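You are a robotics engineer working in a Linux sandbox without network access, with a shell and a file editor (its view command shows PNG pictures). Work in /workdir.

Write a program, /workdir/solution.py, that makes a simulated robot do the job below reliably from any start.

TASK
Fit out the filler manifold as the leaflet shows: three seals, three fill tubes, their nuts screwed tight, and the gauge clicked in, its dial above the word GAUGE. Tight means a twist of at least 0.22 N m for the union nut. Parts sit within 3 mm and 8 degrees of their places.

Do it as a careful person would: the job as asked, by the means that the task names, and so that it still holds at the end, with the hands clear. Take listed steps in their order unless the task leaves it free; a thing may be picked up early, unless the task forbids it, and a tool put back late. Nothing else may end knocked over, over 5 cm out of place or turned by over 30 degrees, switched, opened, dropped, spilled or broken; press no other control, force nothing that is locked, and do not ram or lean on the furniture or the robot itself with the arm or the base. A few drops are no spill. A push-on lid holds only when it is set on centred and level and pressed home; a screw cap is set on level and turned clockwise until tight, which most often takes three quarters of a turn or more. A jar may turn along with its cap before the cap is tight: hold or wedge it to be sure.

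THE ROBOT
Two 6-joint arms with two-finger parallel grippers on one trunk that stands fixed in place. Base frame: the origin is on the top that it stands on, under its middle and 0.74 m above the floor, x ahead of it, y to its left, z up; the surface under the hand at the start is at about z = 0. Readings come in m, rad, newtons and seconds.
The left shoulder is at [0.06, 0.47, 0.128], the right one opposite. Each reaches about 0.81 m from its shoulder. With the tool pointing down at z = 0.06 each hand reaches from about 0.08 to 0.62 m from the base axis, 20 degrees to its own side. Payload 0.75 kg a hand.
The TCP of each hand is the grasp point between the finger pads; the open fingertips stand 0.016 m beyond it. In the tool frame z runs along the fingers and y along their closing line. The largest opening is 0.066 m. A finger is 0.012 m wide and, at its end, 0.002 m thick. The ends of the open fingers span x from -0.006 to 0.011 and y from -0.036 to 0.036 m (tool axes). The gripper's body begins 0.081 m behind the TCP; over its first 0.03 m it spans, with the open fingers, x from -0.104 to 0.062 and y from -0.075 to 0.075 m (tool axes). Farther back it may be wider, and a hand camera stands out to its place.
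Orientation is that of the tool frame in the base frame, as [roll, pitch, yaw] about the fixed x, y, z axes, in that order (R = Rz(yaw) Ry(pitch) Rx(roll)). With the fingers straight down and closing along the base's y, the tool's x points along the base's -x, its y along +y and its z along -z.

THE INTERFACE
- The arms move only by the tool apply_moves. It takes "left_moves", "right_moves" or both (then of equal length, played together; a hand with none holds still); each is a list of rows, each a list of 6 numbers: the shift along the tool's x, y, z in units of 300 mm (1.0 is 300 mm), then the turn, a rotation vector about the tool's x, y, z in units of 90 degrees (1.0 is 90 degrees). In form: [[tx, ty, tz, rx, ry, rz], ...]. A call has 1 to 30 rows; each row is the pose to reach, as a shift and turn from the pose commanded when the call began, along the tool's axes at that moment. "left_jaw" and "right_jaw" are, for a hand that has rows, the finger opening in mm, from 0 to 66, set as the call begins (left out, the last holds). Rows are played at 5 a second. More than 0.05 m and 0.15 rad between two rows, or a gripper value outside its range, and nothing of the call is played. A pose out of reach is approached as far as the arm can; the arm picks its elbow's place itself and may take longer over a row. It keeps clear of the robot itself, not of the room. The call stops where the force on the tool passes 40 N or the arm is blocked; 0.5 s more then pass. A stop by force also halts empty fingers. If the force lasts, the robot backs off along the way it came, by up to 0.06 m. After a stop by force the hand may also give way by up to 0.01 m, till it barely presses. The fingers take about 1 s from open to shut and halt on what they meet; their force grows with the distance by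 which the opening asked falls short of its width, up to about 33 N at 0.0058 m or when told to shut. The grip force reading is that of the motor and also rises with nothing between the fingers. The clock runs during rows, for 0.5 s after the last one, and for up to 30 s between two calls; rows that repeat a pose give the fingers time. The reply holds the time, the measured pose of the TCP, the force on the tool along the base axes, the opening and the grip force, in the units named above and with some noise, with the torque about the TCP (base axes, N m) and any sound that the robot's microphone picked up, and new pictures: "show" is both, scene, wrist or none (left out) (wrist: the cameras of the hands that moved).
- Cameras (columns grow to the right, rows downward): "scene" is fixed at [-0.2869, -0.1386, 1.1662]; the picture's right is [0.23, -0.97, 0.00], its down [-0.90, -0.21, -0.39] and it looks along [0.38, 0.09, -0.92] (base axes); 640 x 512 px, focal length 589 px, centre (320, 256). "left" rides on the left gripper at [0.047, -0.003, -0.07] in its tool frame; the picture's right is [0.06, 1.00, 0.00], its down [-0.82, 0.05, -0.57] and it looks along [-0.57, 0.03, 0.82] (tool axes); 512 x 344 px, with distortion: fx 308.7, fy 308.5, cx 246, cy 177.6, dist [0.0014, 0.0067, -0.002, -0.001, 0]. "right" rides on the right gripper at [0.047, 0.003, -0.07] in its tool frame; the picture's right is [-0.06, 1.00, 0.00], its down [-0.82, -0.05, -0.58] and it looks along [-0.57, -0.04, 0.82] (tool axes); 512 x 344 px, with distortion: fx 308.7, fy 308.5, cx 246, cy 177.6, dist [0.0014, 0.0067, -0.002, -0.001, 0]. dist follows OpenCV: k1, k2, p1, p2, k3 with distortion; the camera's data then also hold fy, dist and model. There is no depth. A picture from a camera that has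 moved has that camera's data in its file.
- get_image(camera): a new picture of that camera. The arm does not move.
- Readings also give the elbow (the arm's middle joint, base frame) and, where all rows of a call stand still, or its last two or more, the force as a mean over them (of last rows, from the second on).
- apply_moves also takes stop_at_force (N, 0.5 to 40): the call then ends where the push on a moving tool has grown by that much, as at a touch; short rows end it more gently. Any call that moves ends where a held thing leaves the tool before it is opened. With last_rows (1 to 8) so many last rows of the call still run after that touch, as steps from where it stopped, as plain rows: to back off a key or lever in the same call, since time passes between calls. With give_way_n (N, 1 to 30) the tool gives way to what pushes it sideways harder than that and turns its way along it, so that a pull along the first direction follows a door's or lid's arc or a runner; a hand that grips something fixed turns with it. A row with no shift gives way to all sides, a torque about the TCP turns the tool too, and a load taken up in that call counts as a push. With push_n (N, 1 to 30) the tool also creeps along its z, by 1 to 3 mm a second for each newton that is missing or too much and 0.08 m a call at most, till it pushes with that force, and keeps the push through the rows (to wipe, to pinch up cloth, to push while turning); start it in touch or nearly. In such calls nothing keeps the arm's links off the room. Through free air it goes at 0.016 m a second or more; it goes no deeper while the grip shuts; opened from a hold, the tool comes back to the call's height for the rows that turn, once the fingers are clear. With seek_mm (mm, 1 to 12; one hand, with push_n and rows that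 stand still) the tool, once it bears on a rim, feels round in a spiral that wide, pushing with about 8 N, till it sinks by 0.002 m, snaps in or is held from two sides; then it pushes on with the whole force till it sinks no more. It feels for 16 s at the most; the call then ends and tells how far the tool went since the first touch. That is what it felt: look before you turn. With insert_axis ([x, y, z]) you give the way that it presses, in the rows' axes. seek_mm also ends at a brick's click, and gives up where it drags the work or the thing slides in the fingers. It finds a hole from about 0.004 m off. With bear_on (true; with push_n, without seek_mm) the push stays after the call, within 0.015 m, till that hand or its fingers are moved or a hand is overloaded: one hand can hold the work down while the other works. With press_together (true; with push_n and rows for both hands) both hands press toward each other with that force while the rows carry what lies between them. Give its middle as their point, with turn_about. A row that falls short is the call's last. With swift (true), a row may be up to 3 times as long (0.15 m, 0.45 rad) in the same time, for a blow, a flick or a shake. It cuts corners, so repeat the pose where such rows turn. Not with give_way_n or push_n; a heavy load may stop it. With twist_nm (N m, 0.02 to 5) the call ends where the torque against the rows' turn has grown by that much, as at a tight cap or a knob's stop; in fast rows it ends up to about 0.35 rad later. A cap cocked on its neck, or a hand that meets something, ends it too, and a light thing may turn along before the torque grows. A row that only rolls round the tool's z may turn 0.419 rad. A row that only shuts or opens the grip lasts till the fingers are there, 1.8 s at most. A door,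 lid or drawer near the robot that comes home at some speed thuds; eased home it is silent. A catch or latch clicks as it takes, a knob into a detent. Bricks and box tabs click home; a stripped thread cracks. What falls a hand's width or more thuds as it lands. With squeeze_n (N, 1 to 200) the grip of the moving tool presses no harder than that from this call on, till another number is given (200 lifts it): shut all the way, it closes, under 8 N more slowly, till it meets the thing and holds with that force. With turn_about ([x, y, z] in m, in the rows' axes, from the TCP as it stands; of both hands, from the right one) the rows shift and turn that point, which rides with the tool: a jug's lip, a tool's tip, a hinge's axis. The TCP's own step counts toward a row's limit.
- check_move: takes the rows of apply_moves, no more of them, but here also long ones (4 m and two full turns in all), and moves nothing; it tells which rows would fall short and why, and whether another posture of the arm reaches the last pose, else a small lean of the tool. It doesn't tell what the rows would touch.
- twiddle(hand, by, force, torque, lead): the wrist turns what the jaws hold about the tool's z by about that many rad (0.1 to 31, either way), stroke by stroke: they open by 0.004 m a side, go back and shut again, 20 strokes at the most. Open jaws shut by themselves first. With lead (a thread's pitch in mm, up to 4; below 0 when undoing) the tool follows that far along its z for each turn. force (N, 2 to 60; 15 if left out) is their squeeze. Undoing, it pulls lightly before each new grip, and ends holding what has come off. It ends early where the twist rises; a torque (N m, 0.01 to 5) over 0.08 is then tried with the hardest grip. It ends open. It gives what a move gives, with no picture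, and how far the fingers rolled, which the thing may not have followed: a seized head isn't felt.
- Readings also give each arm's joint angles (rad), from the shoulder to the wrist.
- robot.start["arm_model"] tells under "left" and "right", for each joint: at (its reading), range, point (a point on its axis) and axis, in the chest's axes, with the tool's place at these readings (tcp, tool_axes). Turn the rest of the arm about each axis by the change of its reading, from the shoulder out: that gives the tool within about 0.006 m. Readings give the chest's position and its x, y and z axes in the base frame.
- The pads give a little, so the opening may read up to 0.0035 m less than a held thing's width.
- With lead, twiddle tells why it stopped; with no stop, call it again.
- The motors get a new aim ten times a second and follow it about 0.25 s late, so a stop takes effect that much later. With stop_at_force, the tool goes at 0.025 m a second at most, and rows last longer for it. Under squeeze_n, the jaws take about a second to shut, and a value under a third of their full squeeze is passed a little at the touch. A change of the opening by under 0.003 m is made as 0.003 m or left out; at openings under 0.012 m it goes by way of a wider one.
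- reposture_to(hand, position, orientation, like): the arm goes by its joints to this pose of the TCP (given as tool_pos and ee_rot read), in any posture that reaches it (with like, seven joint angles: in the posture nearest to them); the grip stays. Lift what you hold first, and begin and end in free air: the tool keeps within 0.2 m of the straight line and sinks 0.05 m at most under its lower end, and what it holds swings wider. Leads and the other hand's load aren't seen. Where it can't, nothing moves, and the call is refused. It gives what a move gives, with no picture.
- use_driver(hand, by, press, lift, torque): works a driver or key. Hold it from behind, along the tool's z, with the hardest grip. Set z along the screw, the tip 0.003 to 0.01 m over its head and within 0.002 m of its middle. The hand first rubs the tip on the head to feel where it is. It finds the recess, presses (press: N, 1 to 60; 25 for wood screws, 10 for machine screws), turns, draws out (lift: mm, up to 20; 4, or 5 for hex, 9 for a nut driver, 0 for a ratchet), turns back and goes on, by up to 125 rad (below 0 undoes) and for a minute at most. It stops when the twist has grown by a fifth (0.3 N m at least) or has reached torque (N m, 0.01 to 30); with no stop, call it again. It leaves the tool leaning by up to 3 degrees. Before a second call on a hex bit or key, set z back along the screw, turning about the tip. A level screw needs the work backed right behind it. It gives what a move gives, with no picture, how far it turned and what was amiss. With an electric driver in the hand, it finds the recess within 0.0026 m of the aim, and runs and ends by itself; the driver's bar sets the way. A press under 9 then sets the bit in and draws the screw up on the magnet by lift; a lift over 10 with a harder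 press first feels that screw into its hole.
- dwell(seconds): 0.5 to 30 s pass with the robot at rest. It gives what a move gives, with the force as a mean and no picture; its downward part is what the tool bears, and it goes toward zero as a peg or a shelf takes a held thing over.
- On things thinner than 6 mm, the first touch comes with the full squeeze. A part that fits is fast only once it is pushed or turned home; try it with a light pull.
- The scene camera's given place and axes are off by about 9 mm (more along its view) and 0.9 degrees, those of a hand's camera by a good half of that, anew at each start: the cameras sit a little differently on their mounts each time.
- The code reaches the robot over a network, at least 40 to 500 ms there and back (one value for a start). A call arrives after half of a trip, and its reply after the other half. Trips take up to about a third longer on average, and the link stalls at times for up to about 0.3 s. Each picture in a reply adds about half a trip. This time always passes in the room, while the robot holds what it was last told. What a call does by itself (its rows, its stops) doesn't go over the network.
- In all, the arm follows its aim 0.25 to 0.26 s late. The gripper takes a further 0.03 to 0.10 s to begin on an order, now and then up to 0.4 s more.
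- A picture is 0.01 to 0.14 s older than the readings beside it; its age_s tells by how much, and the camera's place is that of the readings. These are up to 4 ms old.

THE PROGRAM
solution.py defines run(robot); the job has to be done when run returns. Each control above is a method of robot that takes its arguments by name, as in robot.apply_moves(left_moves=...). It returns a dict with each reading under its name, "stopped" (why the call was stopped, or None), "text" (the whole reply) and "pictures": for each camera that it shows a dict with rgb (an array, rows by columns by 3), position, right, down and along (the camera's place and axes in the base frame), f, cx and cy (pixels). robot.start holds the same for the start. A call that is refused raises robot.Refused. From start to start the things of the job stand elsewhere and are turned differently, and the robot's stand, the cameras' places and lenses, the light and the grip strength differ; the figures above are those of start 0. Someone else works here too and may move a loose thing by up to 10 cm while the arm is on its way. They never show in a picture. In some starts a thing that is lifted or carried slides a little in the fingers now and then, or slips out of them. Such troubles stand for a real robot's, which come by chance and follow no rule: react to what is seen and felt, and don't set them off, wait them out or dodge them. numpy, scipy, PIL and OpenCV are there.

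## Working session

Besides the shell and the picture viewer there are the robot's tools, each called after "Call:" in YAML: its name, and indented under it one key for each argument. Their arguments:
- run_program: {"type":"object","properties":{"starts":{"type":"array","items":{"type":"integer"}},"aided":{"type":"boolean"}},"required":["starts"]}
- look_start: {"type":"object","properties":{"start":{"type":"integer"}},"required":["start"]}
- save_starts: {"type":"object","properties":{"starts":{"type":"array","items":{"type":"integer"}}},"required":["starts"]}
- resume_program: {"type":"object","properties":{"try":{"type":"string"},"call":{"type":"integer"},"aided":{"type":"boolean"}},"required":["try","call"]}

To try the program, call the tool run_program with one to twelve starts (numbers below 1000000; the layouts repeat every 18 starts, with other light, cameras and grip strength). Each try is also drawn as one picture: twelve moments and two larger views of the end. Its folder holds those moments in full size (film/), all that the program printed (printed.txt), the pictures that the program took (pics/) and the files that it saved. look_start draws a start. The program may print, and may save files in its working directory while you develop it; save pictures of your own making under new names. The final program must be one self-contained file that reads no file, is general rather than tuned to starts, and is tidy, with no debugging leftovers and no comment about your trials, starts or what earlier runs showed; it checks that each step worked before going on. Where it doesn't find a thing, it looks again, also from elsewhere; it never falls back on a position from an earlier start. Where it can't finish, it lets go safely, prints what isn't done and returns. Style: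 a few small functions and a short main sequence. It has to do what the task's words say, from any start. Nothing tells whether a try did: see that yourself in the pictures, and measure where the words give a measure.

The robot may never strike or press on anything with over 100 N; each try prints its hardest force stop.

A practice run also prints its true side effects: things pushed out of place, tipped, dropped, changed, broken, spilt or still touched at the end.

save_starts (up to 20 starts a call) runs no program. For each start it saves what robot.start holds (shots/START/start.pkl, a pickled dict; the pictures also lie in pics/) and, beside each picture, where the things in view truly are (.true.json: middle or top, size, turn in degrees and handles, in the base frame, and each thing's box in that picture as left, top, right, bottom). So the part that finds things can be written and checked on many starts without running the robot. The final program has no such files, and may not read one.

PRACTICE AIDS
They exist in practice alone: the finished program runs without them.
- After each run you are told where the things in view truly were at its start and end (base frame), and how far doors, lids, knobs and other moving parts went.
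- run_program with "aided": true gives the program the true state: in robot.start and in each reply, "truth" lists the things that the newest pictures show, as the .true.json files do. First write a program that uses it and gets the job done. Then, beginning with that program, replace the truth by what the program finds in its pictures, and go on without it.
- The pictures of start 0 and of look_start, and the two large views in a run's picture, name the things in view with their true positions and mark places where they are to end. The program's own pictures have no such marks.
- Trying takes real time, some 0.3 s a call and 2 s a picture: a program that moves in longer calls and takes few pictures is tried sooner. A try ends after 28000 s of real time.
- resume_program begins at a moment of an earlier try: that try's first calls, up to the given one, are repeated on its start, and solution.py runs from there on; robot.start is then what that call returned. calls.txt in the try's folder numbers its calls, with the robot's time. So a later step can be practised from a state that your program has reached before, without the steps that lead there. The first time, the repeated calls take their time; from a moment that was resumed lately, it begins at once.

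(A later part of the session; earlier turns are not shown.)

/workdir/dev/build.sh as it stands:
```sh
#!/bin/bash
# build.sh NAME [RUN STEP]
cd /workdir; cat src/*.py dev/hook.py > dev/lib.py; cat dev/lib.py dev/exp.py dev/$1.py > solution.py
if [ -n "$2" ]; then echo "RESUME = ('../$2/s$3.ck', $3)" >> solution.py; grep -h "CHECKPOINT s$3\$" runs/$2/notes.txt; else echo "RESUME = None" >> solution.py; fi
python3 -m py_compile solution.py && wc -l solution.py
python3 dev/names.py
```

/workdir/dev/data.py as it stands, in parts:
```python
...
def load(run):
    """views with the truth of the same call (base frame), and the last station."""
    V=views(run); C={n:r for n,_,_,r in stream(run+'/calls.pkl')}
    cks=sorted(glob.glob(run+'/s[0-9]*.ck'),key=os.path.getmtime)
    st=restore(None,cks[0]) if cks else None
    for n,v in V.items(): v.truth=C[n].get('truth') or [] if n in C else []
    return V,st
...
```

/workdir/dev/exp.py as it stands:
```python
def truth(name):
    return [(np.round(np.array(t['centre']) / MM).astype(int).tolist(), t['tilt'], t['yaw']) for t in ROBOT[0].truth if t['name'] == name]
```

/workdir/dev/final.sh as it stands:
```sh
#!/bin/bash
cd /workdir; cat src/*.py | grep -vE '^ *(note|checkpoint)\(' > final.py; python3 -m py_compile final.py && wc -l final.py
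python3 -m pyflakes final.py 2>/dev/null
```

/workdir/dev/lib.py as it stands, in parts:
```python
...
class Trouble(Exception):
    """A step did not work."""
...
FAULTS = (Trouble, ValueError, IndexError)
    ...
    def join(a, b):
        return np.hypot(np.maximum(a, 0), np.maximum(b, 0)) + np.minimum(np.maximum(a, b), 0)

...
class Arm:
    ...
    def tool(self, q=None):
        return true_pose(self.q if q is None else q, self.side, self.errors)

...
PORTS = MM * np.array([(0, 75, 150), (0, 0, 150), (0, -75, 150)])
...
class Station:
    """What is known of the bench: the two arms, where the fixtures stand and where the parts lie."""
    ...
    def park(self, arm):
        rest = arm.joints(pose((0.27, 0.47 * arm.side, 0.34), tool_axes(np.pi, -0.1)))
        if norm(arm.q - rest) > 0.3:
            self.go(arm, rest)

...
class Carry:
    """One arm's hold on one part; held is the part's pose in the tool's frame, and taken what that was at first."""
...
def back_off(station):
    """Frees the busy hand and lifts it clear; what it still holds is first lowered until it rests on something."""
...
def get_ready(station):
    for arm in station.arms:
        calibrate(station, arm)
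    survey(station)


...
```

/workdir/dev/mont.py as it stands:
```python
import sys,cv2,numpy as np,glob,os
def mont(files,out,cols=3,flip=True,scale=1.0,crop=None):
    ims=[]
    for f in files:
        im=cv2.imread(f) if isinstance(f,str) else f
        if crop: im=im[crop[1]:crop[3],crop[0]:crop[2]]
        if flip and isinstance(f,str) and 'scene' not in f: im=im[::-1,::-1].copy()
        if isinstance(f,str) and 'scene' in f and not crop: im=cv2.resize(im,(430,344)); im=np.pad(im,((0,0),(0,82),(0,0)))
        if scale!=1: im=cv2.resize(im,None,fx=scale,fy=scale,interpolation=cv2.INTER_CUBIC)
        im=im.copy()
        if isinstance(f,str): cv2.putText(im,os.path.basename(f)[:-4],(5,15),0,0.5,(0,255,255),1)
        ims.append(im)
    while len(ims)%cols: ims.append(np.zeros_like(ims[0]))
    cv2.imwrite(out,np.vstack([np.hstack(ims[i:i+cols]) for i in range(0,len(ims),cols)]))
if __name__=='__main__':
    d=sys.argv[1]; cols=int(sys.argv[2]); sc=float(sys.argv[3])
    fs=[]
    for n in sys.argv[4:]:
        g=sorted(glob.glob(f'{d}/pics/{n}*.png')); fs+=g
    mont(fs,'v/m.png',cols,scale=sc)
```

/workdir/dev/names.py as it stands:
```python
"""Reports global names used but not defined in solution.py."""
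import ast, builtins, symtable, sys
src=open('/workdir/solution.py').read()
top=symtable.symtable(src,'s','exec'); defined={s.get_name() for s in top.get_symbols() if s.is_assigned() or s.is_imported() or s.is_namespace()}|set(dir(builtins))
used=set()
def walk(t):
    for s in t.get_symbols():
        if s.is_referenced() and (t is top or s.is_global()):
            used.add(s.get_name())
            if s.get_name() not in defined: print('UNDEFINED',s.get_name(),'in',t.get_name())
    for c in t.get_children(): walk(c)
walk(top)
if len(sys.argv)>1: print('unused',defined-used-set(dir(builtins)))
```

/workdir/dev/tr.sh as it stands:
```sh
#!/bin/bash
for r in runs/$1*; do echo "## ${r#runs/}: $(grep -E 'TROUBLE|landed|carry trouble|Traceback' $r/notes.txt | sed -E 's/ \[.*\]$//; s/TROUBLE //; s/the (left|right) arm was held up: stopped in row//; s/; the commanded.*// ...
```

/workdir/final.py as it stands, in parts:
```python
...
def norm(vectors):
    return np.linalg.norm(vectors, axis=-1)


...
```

Call:
run_program:
  starts: [157,158,159,160,161,162,163,164,165,166,167,168]
  aided: true

```text
start 157: the program ran to its end; ended at 1202 s after 646 calls; force stops 0; side effects: none; picture: runs/046_start157/film.png
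truly, at the start (base frame, m): tube seal middle [0.285, 0.394, 0.005], turned 172.0 degrees; fill tube middle [0.135, 0.31, 0.089], turned -90.0 degrees; tube seal middle [0.348, 0.197, 0.005], turned 156.0 degrees; fill tube middle [0.2, 0.31, 0.089], turned -90.0 degrees; tube seal middle [0.109, -0.006, 0.005], turned -16.0 degrees; fill tube middle [0.265, 0.31, 0.089], turned -90.0 degrees; union nut middle [0.342, -0.155, 0.012], turned -68.0 degrees; union nut middle [0.202, -0.429, 0.012], turned -103.0 degrees; union nut middle [0.361, -0.01, 0.012], turned -89.0 degrees; pressure gauge middle [0.309, -0.068, 0.012], turned 65.0 degrees; leaflet middle [0.511, -0.327, 0.133], turned -91.0 degrees
truly, at the end (base frame, m): fill tube middle [0.21, -0.035, 0.105], turned -134.0 degrees; fill tube middle [0.211, 0.115, 0.105], turned -122.0 degrees; fill tube middle [0.21, 0.04, 0.105], turned -113.0 degrees; union nut middle [0.21, -0.035, 0.155], turned -78.0 degrees; union nut middle [0.21, 0.04, 0.155], turned 163.0 degrees; union nut middle [0.21, 0.115, 0.155], turned -129.0 degrees; pressure gauge middle [0.21, -0.105, 0.186], turned -90.0 degrees; leaflet middle [0.511, -0.327, 0.133], turned -91.0 degrees

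start 158: the program ran to its end; ended at 1353 s after 653 calls; force stops 0; side effects: none; picture: runs/046_start158/film.png
truly, at the start (base frame, m): tube seal middle [0.012, -0.175, 0.005], turned 16.0 degrees; fill tube middle [0.135, 0.26, 0.089], turned -90.0 degrees; tube seal middle [0.275, 0.176, 0.005], turned -74.0 degrees; fill tube middle [0.2, 0.26, 0.089], turned -90.0 degrees; tube seal middle [0.129, -0.349, 0.005], turned 120.0 degrees; fill tube middle [0.265, 0.26, 0.089], turned -90.0 degrees; union nut middle [0.201, -0.301, 0.012], turned -86.0 degrees; union nut middle [0.13, -0.211, 0.012], turned -7.0 degrees; union nut middle [0.106, -0.1, 0.012], turned -145.0 degrees; pressure gauge middle [0.287, -0.219, 0.012], turned -2.0 degrees; leaflet middle [0.457, -0.382, 0.133], turned -86.0 degrees
truly, at the end (base frame, m): fill tube middle [0.21, -0.085, 0.105], turned -145.0 degrees; fill tube middle [0.21, 0.064, 0.105], turned -117.0 degrees; fill tube middle [0.21, -0.01, 0.105], turned -93.0 degrees; union nut middle [0.21, -0.01, 0.155], turned -94.0 degrees; union nut middle [0.21, -0.085, 0.155], turned -26.0 degrees; union nut middle [0.21, 0.065, 0.155], turned -153.0 degrees; pressure gauge middle [0.21, -0.155, 0.186], turned -89.0 degrees; leaflet middle [0.457, -0.382, 0.133], turned -86.0 degrees

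start 159: the program ran to its end; ended at 1214 s after 649 calls; force stops 0; side effects: none; picture: runs/046_start159/film.png
truly, at the start (base frame, m): tube seal middle [0.042, -0.153, 0.005], turned 31.0 degrees; fill tube middle [0.135, 0.26, 0.089], turned -90.0 degrees; tube seal middle [0.128, -0.091, 0.005], turned 67.0 degrees; fill tube middle [0.2, 0.26, 0.089], turned -90.0 degrees; tube seal middle [0.065, -0.297, 0.005], turned -118.0 degrees; fill tube middle [0.265, 0.26, 0.089], turned -90.0 degrees; union nut middle [0.204, -0.315, 0.012], turned -164.0 degrees; union nut middle [0.187, -0.248, 0.012], turned 168.0 degrees; union nut middle [0.422, -0.01, 0.012], turned -64.0 degrees; pressure gauge middle [0.219, -0.449, 0.012], turned -37.0 degrees; leaflet middle [0.481, -0.416, 0.133], turned -83.0 degrees
truly, at the end (base frame, m): fill tube middle [0.21, 0.065, 0.105], turned -111.0 degrees; fill tube middle [0.21, -0.01, 0.105], turned -82.0 degrees; fill tube middle [0.21, -0.085, 0.105], turned -92.0 degrees; union nut middle [0.21, -0.085, 0.155], turned -174.0 degrees; union nut middle [0.21, -0.01, 0.155], turned 146.0 degrees; union nut middle [0.21, 0.065, 0.155], turned -102.0 degrees; pressure gauge middle [0.21, -0.155, 0.186], turned -90.0 degrees; leaflet middle [0.481, -0.416, 0.133], turned -83.0 degrees

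start 160: the program ran to its end; ended at 1085 s after 602 calls; force stops 0; side effects: none; picture: runs/046_start160/film.png
truly, at the start (base frame, m): tube seal middle [0.404, 0.215, 0.005], turned -71.0 degrees; fill tube middle [0.135, 0.31, 0.089], turned -90.0 degrees; tube seal middle [0.117, 0.185, 0.005], turned 85.0 degrees; fill tube middle [0.2, 0.31, 0.089], turned -90.0 degrees; tube seal middle [0.325, 0.079, 0.005], turned -1.0 degrees; fill tube middle [0.265, 0.31, 0.089], turned -90.0 degrees; union nut middle [0.094, 0.028, 0.012], turned 108.0 degrees; union nut middle [0.365, -0.083, 0.012], turned 41.0 degrees; union nut middle [0.242, -0.219, 0.012], turned 38.0 degrees; pressure gauge middle [0.348, -0.217, 0.012], turned 8.0 degrees; leaflet middle [0.511, -0.357, 0.133], turned -90.0 degrees
truly, at the end (base frame, m): fill tube middle [0.21, 0.115, 0.105], turned -100.0 degrees; fill tube middle [0.21, 0.04, 0.105], turned -102.0 degrees; fill tube middle [0.21, -0.036, 0.105], turned -102.0 degrees; union nut middle [0.21, 0.04, 0.155], turned 99.0 degrees; union nut middle [0.21, 0.115, 0.155], turned 1.0 degrees; union nut middle [0.21, -0.035, 0.155], turned 28.0 degrees; pressure gauge middle [0.21, -0.105, 0.186], turned -89.0 degrees; leaflet middle [0.511, -0.357, 0.133], turned -90.0 degrees

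start 161: the program ran to its end; ended at 1285 s after 642 calls; force stops 0; side effects: none; picture: runs/046_start161/film.png
truly, at the start (base frame, m): tube seal middle [0.063, 0.111, 0.005], turned 160.0 degrees; fill tube middle [0.135, 0.26, 0.089], turned -90.0 degrees; tube seal middle [0.37, -0.003, 0.005], turned -80.0 degrees; fill tube middle [0.2, 0.26, 0.089], turned -90.0 degrees; tube seal middle [0.351, 0.042, 0.005], turned -3.0 degrees; fill tube middle [0.265, 0.26, 0.089], turned -90.0 degrees; union nut middle [0.18, -0.349, 0.012], turned -82.0 degrees; union nut middle [0.093, -0.123, 0.012], turned 1.0 degrees; union nut middle [0.313, -0.097, 0.012], turned 0.0 degrees; pressure gauge middle [0.307, -0.325, 0.012], turned 57.0 degrees; leaflet middle [0.5, -0.349, 0.133], turned -92.0 degrees
truly, at the end (base frame, m): fill tube middle [0.21, -0.01, 0.105], turned -133.0 degrees; fill tube middle [0.21, 0.065, 0.105], turned -112.0 degrees; fill tube middle [0.21, -0.085, 0.105], turned -96.0 degrees; union nut middle [0.21, -0.01, 0.155], turned -22.0 degrees; union nut middle [0.21, 0.065, 0.155], turned -10.0 degrees; union nut middle [0.21, -0.085, 0.155], turned -4.0 degrees; pressure gauge middle [0.21, -0.155, 0.186], turned -90.0 degrees; leaflet middle [0.5, -0.349, 0.133], turned -92.0 degrees

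start 162: the program ran to its end; ended at 1056 s after 600 calls; force stops 0; side effects: none; picture: runs/046_start162/film.png
truly, at the start (base frame, m): tube seal middle [0.374, -0.033, 0.005], turned 160.0 degrees; fill tube middle [0.135, 0.26, 0.089], turned -90.0 degrees; tube seal middle [0.085, -0.097, 0.005], turned 148.0 degrees; fill tube middle [0.2, 0.26, 0.089], turned -90.0 degrees; tube seal middle [0.102, -0.197, 0.005], turned 59.0 degrees; fill tube middle [0.265, 0.26, 0.089], turned -90.0 degrees; union nut middle [0.091, -0.31, 0.012], turned -39.0 degrees; union nut middle [0.201, -0.285, 0.012], turned -139.0 degrees; union nut middle [0.015, -0.246, 0.012], turned 47.0 degrees; pressure gauge middle [0.275, -0.48, 0.012], turned 135.0 degrees; leaflet middle [0.462, -0.394, 0.133], turned -89.0 degrees
truly, at the end (base frame, m): fill tube middle [0.21, -0.085, 0.105], turned -132.0 degrees; fill tube middle [0.21, -0.01, 0.105], turned -132.0 degrees; fill tube middle [0.21, 0.065, 0.105], turned -125.0 degrees; union nut middle [0.21, -0.01, 0.155], turned -5.0 degrees; union nut middle [0.21, -0.085, 0.155], turned -150.0 degrees; union nut middle [0.21, 0.065, 0.155], turned -26.0 degrees; pressure gauge middle [0.21, -0.155, 0.186], turned -90.0 degrees; leaflet middle [0.462, -0.394, 0.133], turned -89.0 degrees

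start 163: the program ran to its end; ended at 1214 s after 615 calls; force stops 0; side effects: none; picture: runs/046_start163/film.png
truly, at the start (base frame, m): tube seal middle [0.011, 0.093, 0.005], turned -125.0 degrees; fill tube middle [0.135, 0.26, 0.089], turned -90.0 degrees; tube seal middle [0.059, 0.063, 0.005], turned 86.0 degrees; fill tube middle [0.2, 0.26, 0.089], turned -90.0 degrees; tube seal middle [0.296, 0.189, 0.005], turned -47.0 degrees; fill tube middle [0.265, 0.26, 0.089], turned -90.0 degrees; union nut middle [0.246, -0.269, 0.012], turned -145.0 degrees; union nut middle [0.139, -0.018, 0.012], turned -118.0 degrees; union nut middle [0.037, -0.169, 0.012], turned 139.0 degrees; pressure gauge middle [0.323, -0.131, 0.012], turned -63.0 degrees; leaflet middle [0.514, -0.374, 0.133], turned -89.0 degrees
truly, at the end (base frame, m): fill tube middle [0.21, -0.085, 0.105], turned -124.0 degrees; fill tube middle [0.21, -0.01, 0.105], turned -133.0 degrees; fill tube middle [0.21, 0.065, 0.105], turned -122.0 degrees; union nut middle [0.21, -0.085, 0.155], turned -140.0 degrees; union nut middle [0.21, -0.01, 0.155], turned -168.0 degrees; union nut middle [0.21, 0.065, 0.155], turned 82.0 degrees; pressure gauge middle [0.21, -0.155, 0.186], turned -90.0 degrees; leaflet middle [0.514, -0.374, 0.133], turned -89.0 degrees

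start 164: the program ran to its end; ended at 1212 s after 644 calls; force stops 0; side effects: none; picture: runs/046_start164/film.png
truly, at the start (base frame, m): tube seal middle [0.081, 0.121, 0.005], turned -116.0 degrees; fill tube middle [0.135, 0.26, 0.089], turned -90.0 degrees; tube seal middle [0.38, 0.16, 0.005], turned -41.0 degrees; fill tube middle [0.2, 0.26, 0.089], turned -90.0 degrees; tube seal middle [0.012, 0.136, 0.005], turned -128.0 degrees; fill tube middle [0.265, 0.26, 0.089], turned -90.0 degrees; union nut middle [0.336, -0.156, 0.012], turned 70.0 degrees; union nut middle [0.36, 0.032, 0.012], turned -130.0 degrees; union nut middle [-0.001, -0.309, 0.012], turned -171.0 degrees; pressure gauge middle [0.111, -0.147, 0.012], turned -55.0 degrees; leaflet middle [0.489, -0.378, 0.133], turned -87.0 degrees
truly, at the end (base frame, m): fill tube middle [0.21, -0.084, 0.105], turned -122.0 degrees; fill tube middle [0.21, -0.01, 0.105], turned -132.0 degrees; fill tube middle [0.21, 0.065, 0.105], turned -117.0 degrees; union nut middle [0.21, -0.01, 0.155], turned 99.0 degrees; union nut middle [0.21, 0.065, 0.155], turned -159.0 degrees; union nut middle [0.21, -0.085, 0.155], turned 118.0 degrees; pressure gauge middle [0.21, -0.155, 0.186], turned -90.0 degrees; leaflet middle [0.489, -0.378, 0.133], turned -87.0 degrees

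start 165: the program ran to its end; ended at 1164 s after 644 calls; force stops 0; side effects: none; picture: runs/046_start165/film.png
truly, at the start (base frame, m): tube seal middle [0.107, -0.157, 0.005], turned 21.0 degrees; fill tube middle [0.135, 0.21, 0.089], turned -90.0 degrees; tube seal middle [0.345, -0.229, 0.005], turned -107.0 degrees; fill tube middle [0.2, 0.21, 0.089], turned -90.0 degrees; tube seal middle [0.316, -0.184, 0.005], turned -174.0 degrees; fill tube middle [0.265, 0.21, 0.089], turned -90.0 degrees; union nut middle [0.097, -0.326, 0.012], turned 42.0 degrees; union nut middle [0.23, -0.323, 0.012], turned -173.0 degrees; union nut middle [0.024, -0.185, 0.012], turned -65.0 degrees; pressure gauge middle [0.307, -0.47, 0.018], turned 96.0 degrees; leaflet middle [0.499, -0.355, 0.133], turned -88.0 degrees
truly, at the end (base frame, m): fill tube middle [0.21, -0.135, 0.105], turned -111.0 degrees; fill tube middle [0.209, -0.06, 0.105], turned -133.0 degrees; fill tube middle [0.21, 0.015, 0.105], turned -92.0 degrees; union nut middle [0.21, -0.06, 0.155], turned -128.0 degrees; union nut middle [0.21, -0.135, 0.155], turned -172.0 degrees; union nut middle [0.21, 0.015, 0.155], turned -124.0 degrees; pressure gauge middle [0.21, -0.205, 0.186], turned -90.0 degrees; leaflet middle [0.499, -0.355, 0.133], turned -88.0 degrees

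start 166: the program ran to its end; ended at 1204 s after 679 calls; force stops 0; side effects: none; picture: runs/046_start166/film.png
truly, at the start (base frame, m): tube seal middle [0.363, 0.122, 0.005], turned -86.0 degrees; fill tube middle [0.135, 0.26, 0.089], turned -90.0 degrees; tube seal middle [0.361, 0.19, 0.005], turned -110.0 degrees; fill tube middle [0.2, 0.26, 0.089], turned -90.0 degrees; tube seal middle [0.275, 0.05, 0.005], turned 114.0 degrees; fill tube middle [0.265, 0.26, 0.089], turned -90.0 degrees; union nut middle [0.146, -0.319, 0.012], turned 142.0 degrees; union nut middle [0.111, -0.085, 0.012], turned 65.0 degrees; union nut middle [0.334, -0.109, 0.012], turned -98.0 degrees; pressure gauge middle [0.049, -0.264, 0.012], turned 169.0 degrees; leaflet middle [0.48, -0.407, 0.133], turned -92.0 degrees
truly, at the end (base frame, m): fill tube middle [0.21, -0.085, 0.105], turned -142.0 degrees; fill tube middle [0.21, 0.065, 0.105], turned -100.0 degrees; fill tube middle [0.21, -0.011, 0.105], turned -92.0 degrees; union nut middle [0.21, -0.01, 0.155], turned -170.0 degrees; union nut middle [0.21, 0.065, 0.155], turned 56.0 degrees; union nut middle [0.21, -0.085, 0.155], turned -108.0 degrees; pressure gauge middle [0.21, -0.155, 0.186], turned -89.0 degrees; leaflet middle [0.48, -0.407, 0.133], turned -92.0 degrees

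start 167: the program ran to its end; ended at 1254 s after 635 calls; force stops 0; side effects: none; picture: runs/046_start167/film.png
truly, at the start (base frame, m): tube seal middle [0.174, 0.348, 0.005], turned -164.0 degrees; fill tube middle [0.085, 0.21, 0.089], turned -90.0 degrees; tube seal middle [0.28, 0.066, 0.005], turned 155.0 degrees; fill tube middle [0.15, 0.21, 0.089], turned -90.0 degrees; tube seal middle [0.141, -0.354, 0.005], turned 21.0 degrees; fill tube middle [0.215, 0.21, 0.089], turned -90.0 degrees; union nut middle [0.234, -0.298, 0.012], turned -96.0 degrees; union nut middle [-0.039, -0.264, 0.012], turned -86.0 degrees; union nut middle [0.351, -0.114, 0.012], turned 110.0 degrees; pressure gauge middle [0.037, -0.254, 0.012], turned -176.0 degrees; leaflet middle [0.423, -0.48, 0.133], turned -88.0 degrees
truly, at the end (base frame, m): tube seal middle [0.16, -0.135, 0.153], turned -105.0 degrees; fill tube middle [0.16, 0.015, 0.105], turned -114.0 degrees; tube seal middle [0.16, 0.015, 0.153], turned 134.0 degrees; fill tube middle [0.16, -0.135, 0.105], turned -154.0 degrees; tube seal middle [0.16, -0.06, 0.153], turned -40.0 degrees; fill tube middle [0.16, -0.06, 0.105], turned -82.0 degrees; union nut middle [0.16, -0.135, 0.155], turned -80.0 degrees; union nut middle [0.16, -0.06, 0.155], turned -155.0 degrees; union nut middle [0.16, 0.015, 0.155], turned 110.0 degrees; pressure gauge middle [0.16, -0.205, 0.186], turned -90.0 degrees; leaflet middle [0.423, -0.48, 0.133], turned -88.0 degrees

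start 168: the program ran to its end; ended at 1076 s after 626 calls; force stops 0; side effects: none; picture: runs/046_start168/film.png
truly, at the start (base frame, m): tube seal middle [0.225, 0.19, 0.005], turned 21.0 degrees; fill tube middle [0.135, 0.26, 0.089], turned -90.0 degrees; tube seal middle [0.093, -0.041, 0.005], turned 106.0 degrees; fill tube middle [0.2, 0.26, 0.089], turned -90.0 degrees; tube seal middle [0.1, -0.223, 0.005], turned -170.0 degrees; fill tube middle [0.265, 0.26, 0.089], turned -90.0 degrees; union nut middle [0.082, -0.141, 0.012], turned 62.0 degrees; union nut middle [0.327, 0.054, 0.012], turned 61.0 degrees; union nut middle [0.33, -0.3, 0.012], turned -10.0 degrees; pressure gauge middle [0.285, -0.208, 0.015], turned -58.0 degrees; leaflet middle [0.509, -0.386, 0.133], turned -88.0 degrees
truly, at the end (base frame, m): fill tube middle [0.21, -0.085, 0.105], turned -140.0 degrees; fill tube middle [0.21, 0.065, 0.105], turned -122.0 degrees; fill tube middle [0.211, -0.01, 0.105], turned -93.0 degrees; union nut middle [0.21, -0.085, 0.155], turned 14.0 degrees; union nut middle [0.21, 0.065, 0.155], turned 23.0 degrees; union nut middle [0.21, -0.01, 0.155], turned 1.0 degrees; pressure gauge middle [0.21, -0.155, 0.186], turned -90.0 degrees; leaflet middle [0.509, -0.386, 0.133], turned -88.0 degrees
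```

```bash
cd /workdir; cp final.py solution.py; python3 dev/names.py; cat runs/046_*/printed.txt; dev/tr.sh 046 | cut -c1-330; grep -H "tight goal" runs/046_*/notes.txt | cut -c6-90; grep -h "\] tight [0-9]" runs/046_*/notes.txt | awk '{t[NR]=$3; q[NR]=$4} END{a=9;b=0;c=9;d=0; for(i in t){if(t[i]<a)a=t[i]; if(t[i]>b)b=t[i]; if(q[i]<c)c=q[i]; if(q[i]>d)d=q[i]} print NR, "nuts; turns",a,b,"torque",c,d}'; python3 - <<'E'
import pickle,glob,numpy as np
for f in sorted(glob.glob('runs/046_*/calls.pkl')):
    top=[]
    with open(f,'rb') as h:
        while True:
            try: n,name,kw,r=pickle.load(h)
            except EOFError: break
            s='left' if 'left_moves' in kw else 'right'
            top.append((round(float(np.linalg.norm(r[s+'_ft_force']))),n))
    print(f[9:17],sorted(top)[-4:],len(top))
E
```

```text
## 046_start157: 
## 046_start158: [103] fit_seal the seal did not sit in its recess;[489] RIM;
## 046_start159: [78] fit_seal the seal is not where it was;[569] fit_gauge  7 (right hand): the held thing left the tool;
## 046_start160: 
## 046_start161: [180] RIM;
## 046_start162: [72] fit_seal something is in the way of the seal;
## 046_start163: 
## 046_start164: [342] fit_nut  9 (right hand): the held thing left the tool;
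## 046_start165: [582] fit_gauge something is in the way of the gauge;
## 046_start166: [100] fit_seal the seal did not sit in its recess;[131] fit_seal the seal is not where it was;
## 046_start167: [92] fit_seal no arm can carry the seal;[103] fit_seal something is in the way of the seal;
## 046_start168: [96] fit_seal the seal is not where it was;
046_start168/notes.txt:[104] tight goal 2.2209
36 nuts; turns 3.0302 3.2004 torque 0.42 0.53
start157 [(25, 16), (27, 18), (28, 244), (32, 639)] 646
start158 [(26, 19), (26, 68), (26, 96), (27, 66)] 653
start159 [(25, 139), (25, 227), (27, 46), (27, 64)] 649
start160 [(26, 7), (27, 83), (27, 88), (28, 226)] 602
start161 [(26, 9), (26, 139), (26, 500), (27, 261)] 642
start162 [(24, 55), (24, 236), (25, 121), (27, 115)] 600
start163 [(24, 607), (26, 41), (30, 608), (31, 42)] 615
start164 [(25, 106), (25, 122), (25, 132), (25, 229)] 644
start165 [(23, 74), (23, 79), (24, 80), (26, 133)] 644
start166 [(24, 141), (24, 278), (25, 153), (28, 161)] 679
start167 [(26, 22), (26, 34), (27, 43), (29, 21)] 635
start168 [(23, 456), (23, 460), (23, 618), (26, 43)] 626
```

```bash
cd /workdir; cat > dev/letgo.py <<'E'
def _fail(self, seat, goal): raise Trouble('forced failure')
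Carry.set_in = _fail
_run = run
@harness
def run(robot):
    station = Station(robot)
    get_ready(station)
    for step in (fit_seal, fit_nut):
        try: step(station, PORTS[0])
        except FAULTS as e:
            z = station.busy.tool()[2, 3]
            _hold = station.busy.hold
            def hold(*a, arm=station.busy, **k):
                print(step.__name__, e, 'from z %.3f' % z, 'opens at z %.3f' % arm.tool()[2, 3]); del arm.hold; return _hold(*a, **k)
            station.busy.hold = hold
            back_off(station)
    for arm in station.arms: station.park(arm)
E
dev/build.sh letgo
```

```text
2001 solution.py
```

Call:
run_program:
  starts: [160]
  aided: true

```text
start 160: the program ran to its end; ended at 358 s after 166 calls; force stops 0; side effects: none; picture: runs/047_start160/film.png
truly, at the start (base frame, m): tube seal middle [0.404, 0.215, 0.005], turned -71.0 degrees; fill tube middle [0.135, 0.31, 0.089], turned -90.0 degrees; tube seal middle [0.117, 0.185, 0.005], turned 85.0 degrees; fill tube middle [0.2, 0.31, 0.089], turned -90.0 degrees; tube seal middle [0.325, 0.079, 0.005], turned -1.0 degrees; fill tube middle [0.265, 0.31, 0.089], turned -90.0 degrees; union nut middle [0.094, 0.028, 0.012], turned 108.0 degrees; union nut middle [0.365, -0.083, 0.012], turned 41.0 degrees; union nut middle [0.242, -0.219, 0.012], turned 38.0 degrees; pressure gauge middle [0.348, -0.217, 0.012], turned 8.0 degrees; leaflet middle [0.511, -0.357, 0.133], turned -90.0 degrees
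truly, at the end (base frame, m): tube seal middle [0.404, 0.215, 0.005], turned -71.0 degrees; fill tube middle [0.135, 0.31, 0.089], turned -90.0 degrees; tube seal middle [0.117, 0.185, 0.005], turned 85.0 degrees; fill tube middle [0.2, 0.31, 0.089], turned -90.0 degrees; tube seal middle [0.326, 0.079, 0.005], turned -1.0 degrees; fill tube middle [0.265, 0.31, 0.089], turned -90.0 degrees; union nut middle [0.094, 0.028, 0.012], turned 108.0 degrees; union nut middle [0.366, -0.082, 0.012], turned 42.0 degrees; union nut middle [0.242, -0.219, 0.012], turned 38.0 degrees; pressure gauge middle [0.348, -0.217, 0.012], turned 8.0 degrees; leaflet middle [0.511, -0.357, 0.133], turned -90.0 degrees
fit_seal forced failure from z 0.191 opens at z 0.018
fit_nut forced failure from z 0.203 opens at z 0.022
```

```bash
cd /workdir; cp final.py solution.py; grep -c . runs/047_*/notes.txt; grep "TEXT" runs/047_*/notes.txt | cut -c1-160 | head -5; grep sink runs/047_*/notes.txt | tail -4
```

```text
183
[159]   sink [-0.999  0.996 27.019] [2.5, -3.3, 4.7]
[160]   sink [-0.322  0.537 21.874] [-0.6, 1.4, 2.9]
[161]   sink [ 0.773 -0.897 21.885] [-1.6, 3.0, 6.6]
[162]   sink [ 0.588 -0.678 21.885] [-8.8, 14.0, 4.5]
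```

```bash
cd /workdir; dev/final.sh; cp final.py solution.py; python3 dev/names.py; diff dev/final_042.py solution.py; grep -cE "note\(|checkpoint|truth|open\(|pickle" solution.py; awk 'length>120' solution.py | wc -l; cp solution.py dev/final_048.py
```

```text
1866 final.py
383a384,385
>     if room[1] < -0.004:
>         raise Trouble(f'the {arm.name} arm has no room where it is to go')
1460c1462,1466
<             if look_again(station, part, view) < 0.006:
---
>             moved = look_again(station, part, view)
>             note_parts(station, view)
>             if np.isinf(merit(station, arm, part.pose @ grip[None], rise_of(part), self.opening, part)[0]):
>                 raise Trouble(f'something is in the way of the {part.model.name}')
>             if moved < 0.006:
1462,1464d1467
<         note_parts(station, view)
<         if np.isinf(merit(station, arm, part.pose @ grip[None], rise_of(part), self.opening, part)[0]):
<             raise Trouble(f'something is in the way of the {part.model.name}')
1466c1469,1470
<         look_again(station, part, arm.view())
---
>         if look_again(station, part, arm.view()) > 0.006:
>             raise Trouble(f'the {part.model.name} has moved')
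0
0
```

Call:
run_program:
  starts: [169,170,171,172,173,174,175,176,177]

```text
start 169: the program ran to its end; ended at 1109 s after 658 calls; force stops 0; side effects: none; picture: runs/048_start169/film.png
truly, at the start (base frame, m): tube seal middle [0.385, 0.088, 0.005], turned 171.0 degrees; fill tube middle [0.135, 0.26, 0.089], turned -90.0 degrees; tube seal middle [0.104, -0.196, 0.005], turned 41.0 degrees; fill tube middle [0.2, 0.26, 0.089], turned -90.0 degrees; tube seal middle [0.37, 0.036, 0.005], turned 127.0 degrees; fill tube middle [0.265, 0.26, 0.089], turned -90.0 degrees; union nut middle [0.083, -0.134, 0.012], turned 59.0 degrees; union nut middle [0.339, -0.131, 0.012], turned -138.0 degrees; union nut middle [0.025, -0.265, 0.012], turned -154.0 degrees; pressure gauge middle [0.338, -0.318, 0.012], turned -121.0 degrees; leaflet middle [0.511, -0.382, 0.133], turned -86.0 degrees
truly, at the end (base frame, m): fill tube middle [0.21, -0.085, 0.105], turned -132.0 degrees; fill tube middle [0.21, -0.01, 0.105], turned -132.0 degrees; fill tube middle [0.21, 0.065, 0.105], turned -121.0 degrees; union nut middle [0.21, -0.085, 0.155], turned 24.0 degrees; union nut middle [0.21, 0.065, 0.155], turned -139.0 degrees; union nut middle [0.21, -0.01, 0.155], turned 147.0 degrees; pressure gauge middle [0.21, -0.155, 0.186], turned -90.0 degrees; leaflet middle [0.511, -0.382, 0.133], turned -86.0 degrees

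start 170: the program ran to its end; ended at 1180 s after 637 calls; force stops 0; side effects: none; picture: runs/048_start170/film.png
truly, at the start (base frame, m): tube seal middle [0.311, 0.097, 0.005], turned -148.0 degrees; fill tube middle [0.135, 0.26, 0.089], turned -90.0 degrees; tube seal middle [0.381, 0.287, 0.005], turned 87.0 degrees; fill tube middle [0.2, 0.26, 0.089], turned -90.0 degrees; tube seal middle [0.11, -0.081, 0.005], turned -112.0 degrees; fill tube middle [0.265, 0.26, 0.089], turned -90.0 degrees; union nut middle [0.094, -0.169, 0.012], turned 89.0 degrees; union nut middle [0.378, -0.056, 0.012], turned 133.0 degrees; union nut middle [0.03, -0.284, 0.012], turned 62.0 degrees; pressure gauge middle [0.24, -0.473, 0.012], turned -173.0 degrees; leaflet middle [0.507, -0.332, 0.133], turned -87.0 degrees
truly, at the end (base frame, m): fill tube middle [0.21, -0.085, 0.105], turned -142.0 degrees; fill tube middle [0.21, 0.065, 0.105], turned -120.0 degrees; fill tube middle [0.21, -0.01, 0.105], turned -91.0 degrees; union nut middle [0.21, -0.085, 0.155], turned 40.0 degrees; union nut middle [0.21, 0.065, 0.155], turned 102.0 degrees; union nut middle [0.21, -0.01, 0.155], turned 4.0 degrees; pressure gauge middle [0.21, -0.155, 0.186], turned -90.0 degrees; leaflet middle [0.507, -0.332, 0.133], turned -87.0 degrees

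start 171: the program ran to its end; ended at 1141 s after 626 calls; force stops 0; side effects: none; picture: runs/048_start171/film.png
truly, at the start (base frame, m): tube seal middle [0.156, 0.101, 0.005], turned -96.0 degrees; fill tube middle [-0.015, 0.31, 0.089], turned -90.0 degrees; tube seal middle [0.174, 0.224, 0.005], turned -129.0 degrees; fill tube middle [0.05, 0.31, 0.089], turned -90.0 degrees; tube seal middle [0.165, 0.039, 0.005], turned -141.0 degrees; fill tube middle [0.115, 0.31, 0.089], turned -90.0 degrees; union nut middle [0.175, -0.091, 0.012], turned 123.0 degrees; union nut middle [0.123, -0.239, 0.012], turned -104.0 degrees; pressure gauge middle [-0.124, -0.131, 0.012], turned 72.0 degrees; leaflet middle [0.346, -0.319, 0.133], turned -87.0 degrees
truly, at the end (base frame, m): tube seal middle [0.06, 0.04, 0.153], turned -106.0 degrees; fill tube middle [0.06, 0.115, 0.105], turned -52.0 degrees; fill tube middle [0.06, 0.04, 0.105], turned -81.0 degrees; fill tube middle [0.06, -0.035, 0.105], turned -111.0 degrees; union nut middle [0.06, 0.04, 0.155], turned 10.0 degrees; union nut middle [0.06, 0.115, 0.155], turned 74.0 degrees; union nut middle [0.06, -0.035, 0.155], turned -114.0 degrees; pressure gauge middle [0.06, -0.105, 0.186], turned -89.0 degrees; leaflet middle [0.346, -0.319, 0.133], turned -87.0 degrees

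start 172: the program ran to its end; ended at 1346 s after 704 calls; force stops 0; side effects: none; picture: runs/048_start172/film.png
truly, at the start (base frame, m): tube seal middle [0.362, -0.129, 0.005], turned 23.0 degrees; fill tube middle [0.135, 0.26, 0.089], turned -90.0 degrees; tube seal middle [0.167, -0.254, 0.005], turned -2.0 degrees; fill tube middle [0.2, 0.26, 0.089], turned -90.0 degrees; tube seal middle [0.351, -0.075, 0.005], turned 74.0 degrees; fill tube middle [0.265, 0.26, 0.089], turned -90.0 degrees; union nut middle [0.311, 0.095, 0.012], turned -83.0 degrees; union nut middle [0.257, -0.291, 0.012], turned -41.0 degrees; union nut middle [0.044, -0.238, 0.012], turned 175.0 degrees; pressure gauge middle [0.352, -0.243, 0.012], turned -58.0 degrees; leaflet middle [0.51, -0.39, 0.133], turned -92.0 degrees
truly, at the end (base frame, m): fill tube middle [0.21, -0.01, 0.105], turned -133.0 degrees; fill tube middle [0.21, 0.064, 0.105], turned -92.0 degrees; fill tube middle [0.21, -0.085, 0.105], turned -82.0 degrees; union nut middle [0.21, 0.065, 0.155], turned -106.0 degrees; union nut middle [0.21, -0.01, 0.155], turned -14.0 degrees; union nut middle [0.21, -0.085, 0.155], turned 116.0 degrees; pressure gauge middle [0.3, -0.235, 0.019], turned -57.0 degrees; leaflet middle [0.51, -0.39, 0.133], turned -92.0 degrees
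Gave up on the gauge: no arm can carry the gauge.
Not done: the gauge
Not done: checking the gauge

start 173: the program ran to its end; ended at 1117 s after 603 calls; force stops 0; side effects: none; picture: runs/048_start173/film.png
truly, at the start (base frame, m): tube seal middle [0.347, 0.102, 0.005], turned -58.0 degrees; fill tube middle [0.135, 0.26, 0.089], turned -90.0 degrees; tube seal middle [0.038, -0.31, 0.005], turned 170.0 degrees; fill tube middle [0.2, 0.26, 0.089], turned -90.0 degrees; tube seal middle [0.095, -0.17, 0.005], turned -84.0 degrees; fill tube middle [0.265, 0.26, 0.089], turned -90.0 degrees; union nut middle [0.344, -0.059, 0.012], turned 91.0 degrees; union nut middle [0.102, 0.018, 0.012], turned 67.0 degrees; union nut middle [0.249, -0.272, 0.012], turned -7.0 degrees; pressure gauge middle [0.403, -0.074, 0.012], turned 96.0 degrees; leaflet middle [0.513, -0.373, 0.133], turned -91.0 degrees
truly, at the end (base frame, m): fill tube middle [0.21, -0.085, 0.105], turned -142.0 degrees; fill tube middle [0.21, -0.011, 0.105], turned -132.0 degrees; fill tube middle [0.21, 0.064, 0.105], turned -127.0 degrees; union nut middle [0.21, -0.085, 0.155], turned 74.0 degrees; union nut middle [0.21, 0.065, 0.155], turned 49.0 degrees; union nut middle [0.21, -0.01, 0.155], turned -5.0 degrees; pressure gauge middle [0.21, -0.155, 0.186], turned -90.0 degrees; leaflet middle [0.513, -0.373, 0.133], turned -91.0 degrees

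start 174: the program ran to its end; ended at 1213 s after 641 calls; force stops 0; side effects: none; picture: runs/048_start174/film.png
truly, at the start (base frame, m): tube seal middle [0.378, -0.026, 0.005], turned 30.0 degrees; fill tube middle [0.135, 0.26, 0.089], turned -90.0 degrees; tube seal middle [0.313, -0.094, 0.005], turned -101.0 degrees; fill tube middle [0.2, 0.26, 0.089], turned -90.0 degrees; tube seal middle [0.393, -0.124, 0.005], turned -141.0 degrees; fill tube middle [0.265, 0.26, 0.089], turned -90.0 degrees; union nut middle [0.268, 0.174, 0.012], turned 148.0 degrees; union nut middle [0.188, -0.299, 0.012], turned 11.0 degrees; union nut middle [0.108, -0.039, 0.012], turned -173.0 degrees; pressure gauge middle [0.299, -0.156, 0.012], turned 79.0 degrees; leaflet middle [0.464, -0.424, 0.133], turned -90.0 degrees
truly, at the end (base frame, m): fill tube middle [0.21, 0.065, 0.105], turned -112.0 degrees; fill tube middle [0.21, -0.01, 0.105], turned -72.0 degrees; fill tube middle [0.21, -0.085, 0.105], turned -82.0 degrees; union nut middle [0.21, 0.065, 0.155], turned 100.0 degrees; union nut middle [0.21, -0.085, 0.155], turned 2.0 degrees; union nut middle [0.21, -0.01, 0.155], turned 157.0 degrees; pressure gauge middle [0.21, -0.155, 0.186], turned -89.0 degrees; leaflet middle [0.464, -0.424, 0.133], turned -90.0 degrees

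start 175: the program ran to its end; ended at 1296 s after 653 calls; force stops 0; side effects: none; picture: runs/048_start175/film.png
truly, at the start (base frame, m): tube seal middle [0.285, 0.394, 0.005], turned 172.0 degrees; fill tube middle [0.135, 0.31, 0.089], turned -90.0 degrees; tube seal middle [0.348, 0.197, 0.005], turned 156.0 degrees; fill tube middle [0.2, 0.31, 0.089], turned -90.0 degrees; tube seal middle [0.109, -0.006, 0.005], turned -16.0 degrees; fill tube middle [0.265, 0.31, 0.089], turned -90.0 degrees; union nut middle [0.342, -0.155, 0.012], turned -68.0 degrees; union nut middle [0.202, -0.429, 0.012], turned -103.0 degrees; union nut middle [0.361, -0.01, 0.012], turned -89.0 degrees; pressure gauge middle [0.309, -0.068, 0.012], turned 65.0 degrees; leaflet middle [0.511, -0.327, 0.133], turned -91.0 degrees
truly, at the end (base frame, m): fill tube middle [0.21, -0.035, 0.105], turned -114.0 degrees; fill tube middle [0.21, 0.04, 0.105], turned -123.0 degrees; fill tube middle [0.21, 0.114, 0.105], turned -119.0 degrees; union nut middle [0.21, 0.115, 0.155], turned -106.0 degrees; union nut middle [0.21, -0.035, 0.155], turned -163.0 degrees; union nut middle [0.21, 0.04, 0.155], turned -89.0 degrees; pressure gauge middle [0.21, -0.105, 0.186], turned -90.0 degrees; leaflet middle [0.511, -0.327, 0.133], turned -91.0 degrees

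start 176: the program ran to its end; ended at 1079 s after 622 calls; force stops 0; side effects: none; picture: runs/048_start176/film.png
truly, at the start (base frame, m): tube seal middle [0.012, -0.175, 0.005], turned 16.0 degrees; fill tube middle [0.135, 0.26, 0.089], turned -90.0 degrees; tube seal middle [0.275, 0.176, 0.005], turned -74.0 degrees; fill tube middle [0.2, 0.26, 0.089], turned -90.0 degrees; tube seal middle [0.129, -0.349, 0.005], turned 120.0 degrees; fill tube middle [0.265, 0.26, 0.089], turned -90.0 degrees; union nut middle [0.201, -0.301, 0.012], turned -86.0 degrees; union nut middle [0.13, -0.211, 0.012], turned -7.0 degrees; union nut middle [0.106, -0.1, 0.012], turned -145.0 degrees; pressure gauge middle [0.287, -0.219, 0.012], turned -2.0 degrees; leaflet middle [0.457, -0.382, 0.133], turned -86.0 degrees
truly, at the end (base frame, m): fill tube middle [0.21, -0.085, 0.105], turned -123.0 degrees; fill tube middle [0.21, 0.065, 0.105], turned -112.0 degrees; fill tube middle [0.21, -0.01, 0.105], turned -91.0 degrees; union nut middle [0.21, -0.01, 0.155], turned -93.0 degrees; union nut middle [0.21, -0.085, 0.155], turned -48.0 degrees; union nut middle [0.21, 0.065, 0.155], turned -138.0 degrees; pressure gauge middle [0.21, -0.155, 0.186], turned -89.0 degrees; leaflet middle [0.457, -0.382, 0.133], turned -86.0 degrees

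start 177: the program ran to its end; ended at 1263 s after 646 calls; force stops 0; side effects: none; picture: runs/048_start177/film.png
truly, at the start (base frame, m): tube seal middle [0.042, -0.153, 0.005], turned 31.0 degrees; fill tube middle [0.135, 0.26, 0.089], turned -90.0 degrees; tube seal middle [0.128, -0.091, 0.005], turned 67.0 degrees; fill tube middle [0.2, 0.26, 0.089], turned -90.0 degrees; tube seal middle [0.065, -0.297, 0.005], turned -118.0 degrees; fill tube middle [0.265, 0.26, 0.089], turned -90.0 degrees; union nut middle [0.204, -0.315, 0.012], turned -164.0 degrees; union nut middle [0.187, -0.248, 0.012], turned 168.0 degrees; union nut middle [0.422, -0.01, 0.012], turned -64.0 degrees; pressure gauge middle [0.219, -0.449, 0.012], turned -37.0 degrees; leaflet middle [0.481, -0.416, 0.133], turned -83.0 degrees
truly, at the end (base frame, m): fill tube middle [0.21, 0.065, 0.105], turned -112.0 degrees; fill tube middle [0.21, -0.01, 0.105], turned -73.0 degrees; fill tube middle [0.21, -0.085, 0.105], turned -83.0 degrees; union nut middle [0.21, -0.085, 0.155], turned -172.0 degrees; union nut middle [0.21, -0.01, 0.155], turned 161.0 degrees; union nut middle [0.21, 0.065, 0.155], turned -77.0 degrees; pressure gauge middle [0.21, -0.155, 0.186], turned -90.0 degrees; leaflet middle [0.481, -0.416, 0.133], turned -83.0 degrees
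```

```bash
cd /workdir; python3 - <<'E'
import json,glob,os
out=[]
for f in sorted(glob.glob('runs/048_start172/pics/*.json'))[-42:]:
    p=json.load(open(f))['position']; out.append(f"{os.path.basename(f)[:5]}({p[0]*1e3:.0f},{p[1]*1e3:.0f},{p[2]*1e3:.0f})")
print(' '.join(out))
E
python3 - <<'E'
import sys,glob,json; sys.path.insert(0,'/workdir/dev')
from mont import mont
fs=sorted(glob.glob('/workdir/runs/048_start172/pics/*.png'))
i=max(k for k,f in enumerate(fs[:-1]) if int(fs[k+1].split('/')[-1][:3])-int(f.split('/')[-1][:3])>60)
mont(fs[i+1:i+13],'/workdir/v/m.png',4,scale=0.62)
E
```

```text
561_r(201,-11,298) 562_r(247,18,280) 658_r(382,-304,221) 659_r(355,-239,139) 660_r(353,-235,122) 666_r(356,-237,212) 669_r(199,-338,89) 683_r(202,-334,85) 685_r(323,-330,142) 686_r(325,-330,123) 690_r(328,-331,209) 691_r(328,-331,209) 694_r(327,-331,142) 697_r(380,-726,221) 700_r(113,-619,222) 701_r(224,-776,176) 702_r(420,-484,381) 703_r(314,-426,421) 705_r(368,-106,222) 707_r(218,-347,221) 708_r(391,-263,172) 711_r(382,-307,221) 714_r(366,-107,223) 717_r(218,-348,221) 718_r(391,-265,174) 721_r(382,-305,220) 724_r(369,-105,222) 726_r(218,-350,223) 727_r(391,-265,175) 730_r(383,-306,220) 733_r(368,-105,222) 736_r(219,-348,222) 737_r(392,-265,174) 740_r(383,-305,220) 743_r(366,-105,222) 745_r(222,-350,222) 746_r(391,-265,176) 749_r(382,-305,220) 753_r(369,-108,221) 755_r(219,-348,222) 756_r(392,-265,174) 759_r(381,-306,221)
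```

View /workdir/v/m.png

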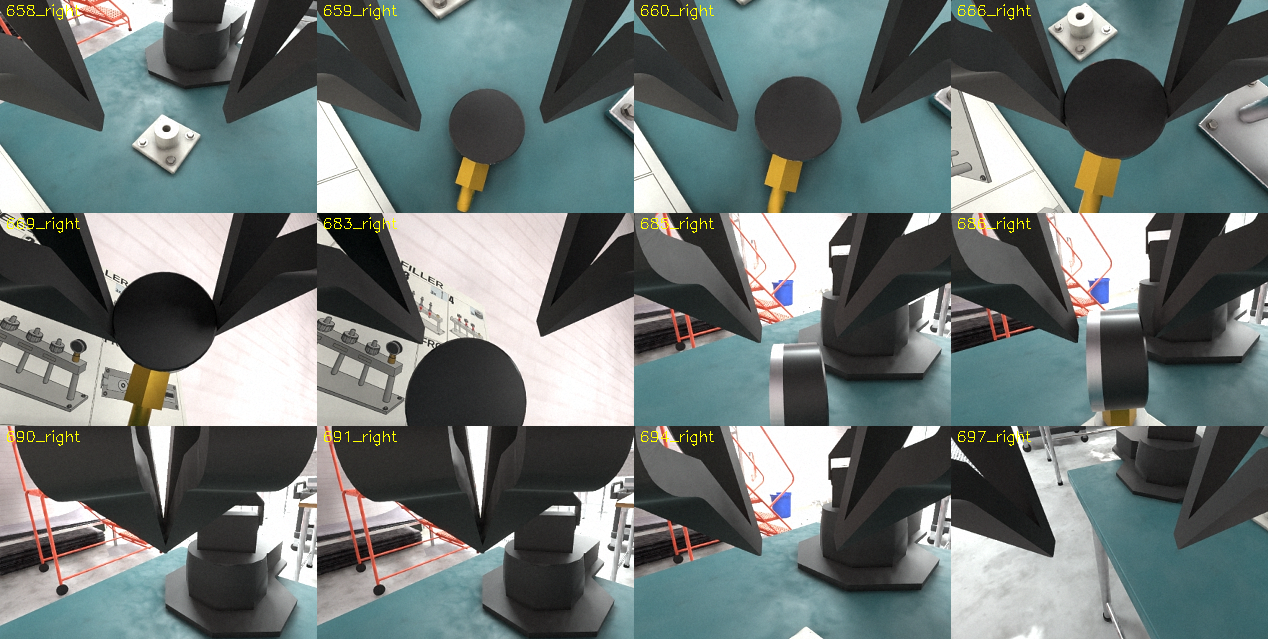

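```bash
cd /workdir; python3 dev/mont.py runs/048_start172 3 0.82 705 707 708; grep -n "def restore" -A3 dev/hook.py | head -5; ls dev/*.py | tr '\n' ' '
```

```text
51:def restore(robot, path):
52-    CK[0] = path
53-    n, s = pickle.load(open(path, 'rb'))
54-    if robot: robot.n = n
dev/a1.py dev/a2.py dev/a3.py dev/a4.py dev/a5.py dev/a6.py dev/a7.py dev/a8.py dev/a9.py dev/b1.py dev/b2.py dev/b3.py dev/b4.py dev/b5.py dev/b6.py dev/b7.py dev/b8.py dev/b9.py dev/base.py dev/c1.py dev/c2.py dev/c3.py dev/data.py dev/e1.py dev/e2.py dev/e3.py dev/e4.py dev/err.py dev/err2.py dev/exp.py dev/final_042.py dev/final_048.py dev/fing.py dev/fing2.py dev/fr.py dev/full.py dev/g1.py dev/g2.py dev/g3.py dev/g4.py dev/g5.py dev/g6.py dev/hook.py dev/kin.py dev/letgo.py dev/lib.py dev/man.py dev/man2.py dev/mont.py dev/names.py dev/ov.py dev/p1.py dev/p2.py dev/p3.py dev/p4.py dev/p5.py dev/p6.py dev/p7.py dev/p8.py dev/p9.py dev/ph.py dev/plot.py dev/recal.py dev/seal.py dev/show.py dev/stiff.py dev/sub.py dev/sv.py dev/t1.py dev/t10.py dev/t11.py dev/t12.py dev/t13.py dev/t14.py dev/t15.py dev/t2.py dev/t3.py dev/t4.py dev/t5.py dev/t6.py dev/t7.py dev/t8.py dev/t9.py dev/toss.py dev/tri.py dev/u1.py dev/u2.py dev/u3.py dev/u4.py dev/u5.py dev/vis.py dev/world.py dev/wrap.py dev/x1.py dev/x2.py dev/x3.py dev/x4.py dev/x5.py dev/x6.py dev/x7.py dev/x8.py dev/y1.py dev/y10.py dev/y2.py dev/y3.py dev/y4.py dev/y5.py dev/y6.py dev/y7.py dev/y8.py dev/y9.py dev/z1.py dev/z2.py dev/z3.py dev/z4.py dev/z5.py dev/z6.py dev/z7.py 
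```

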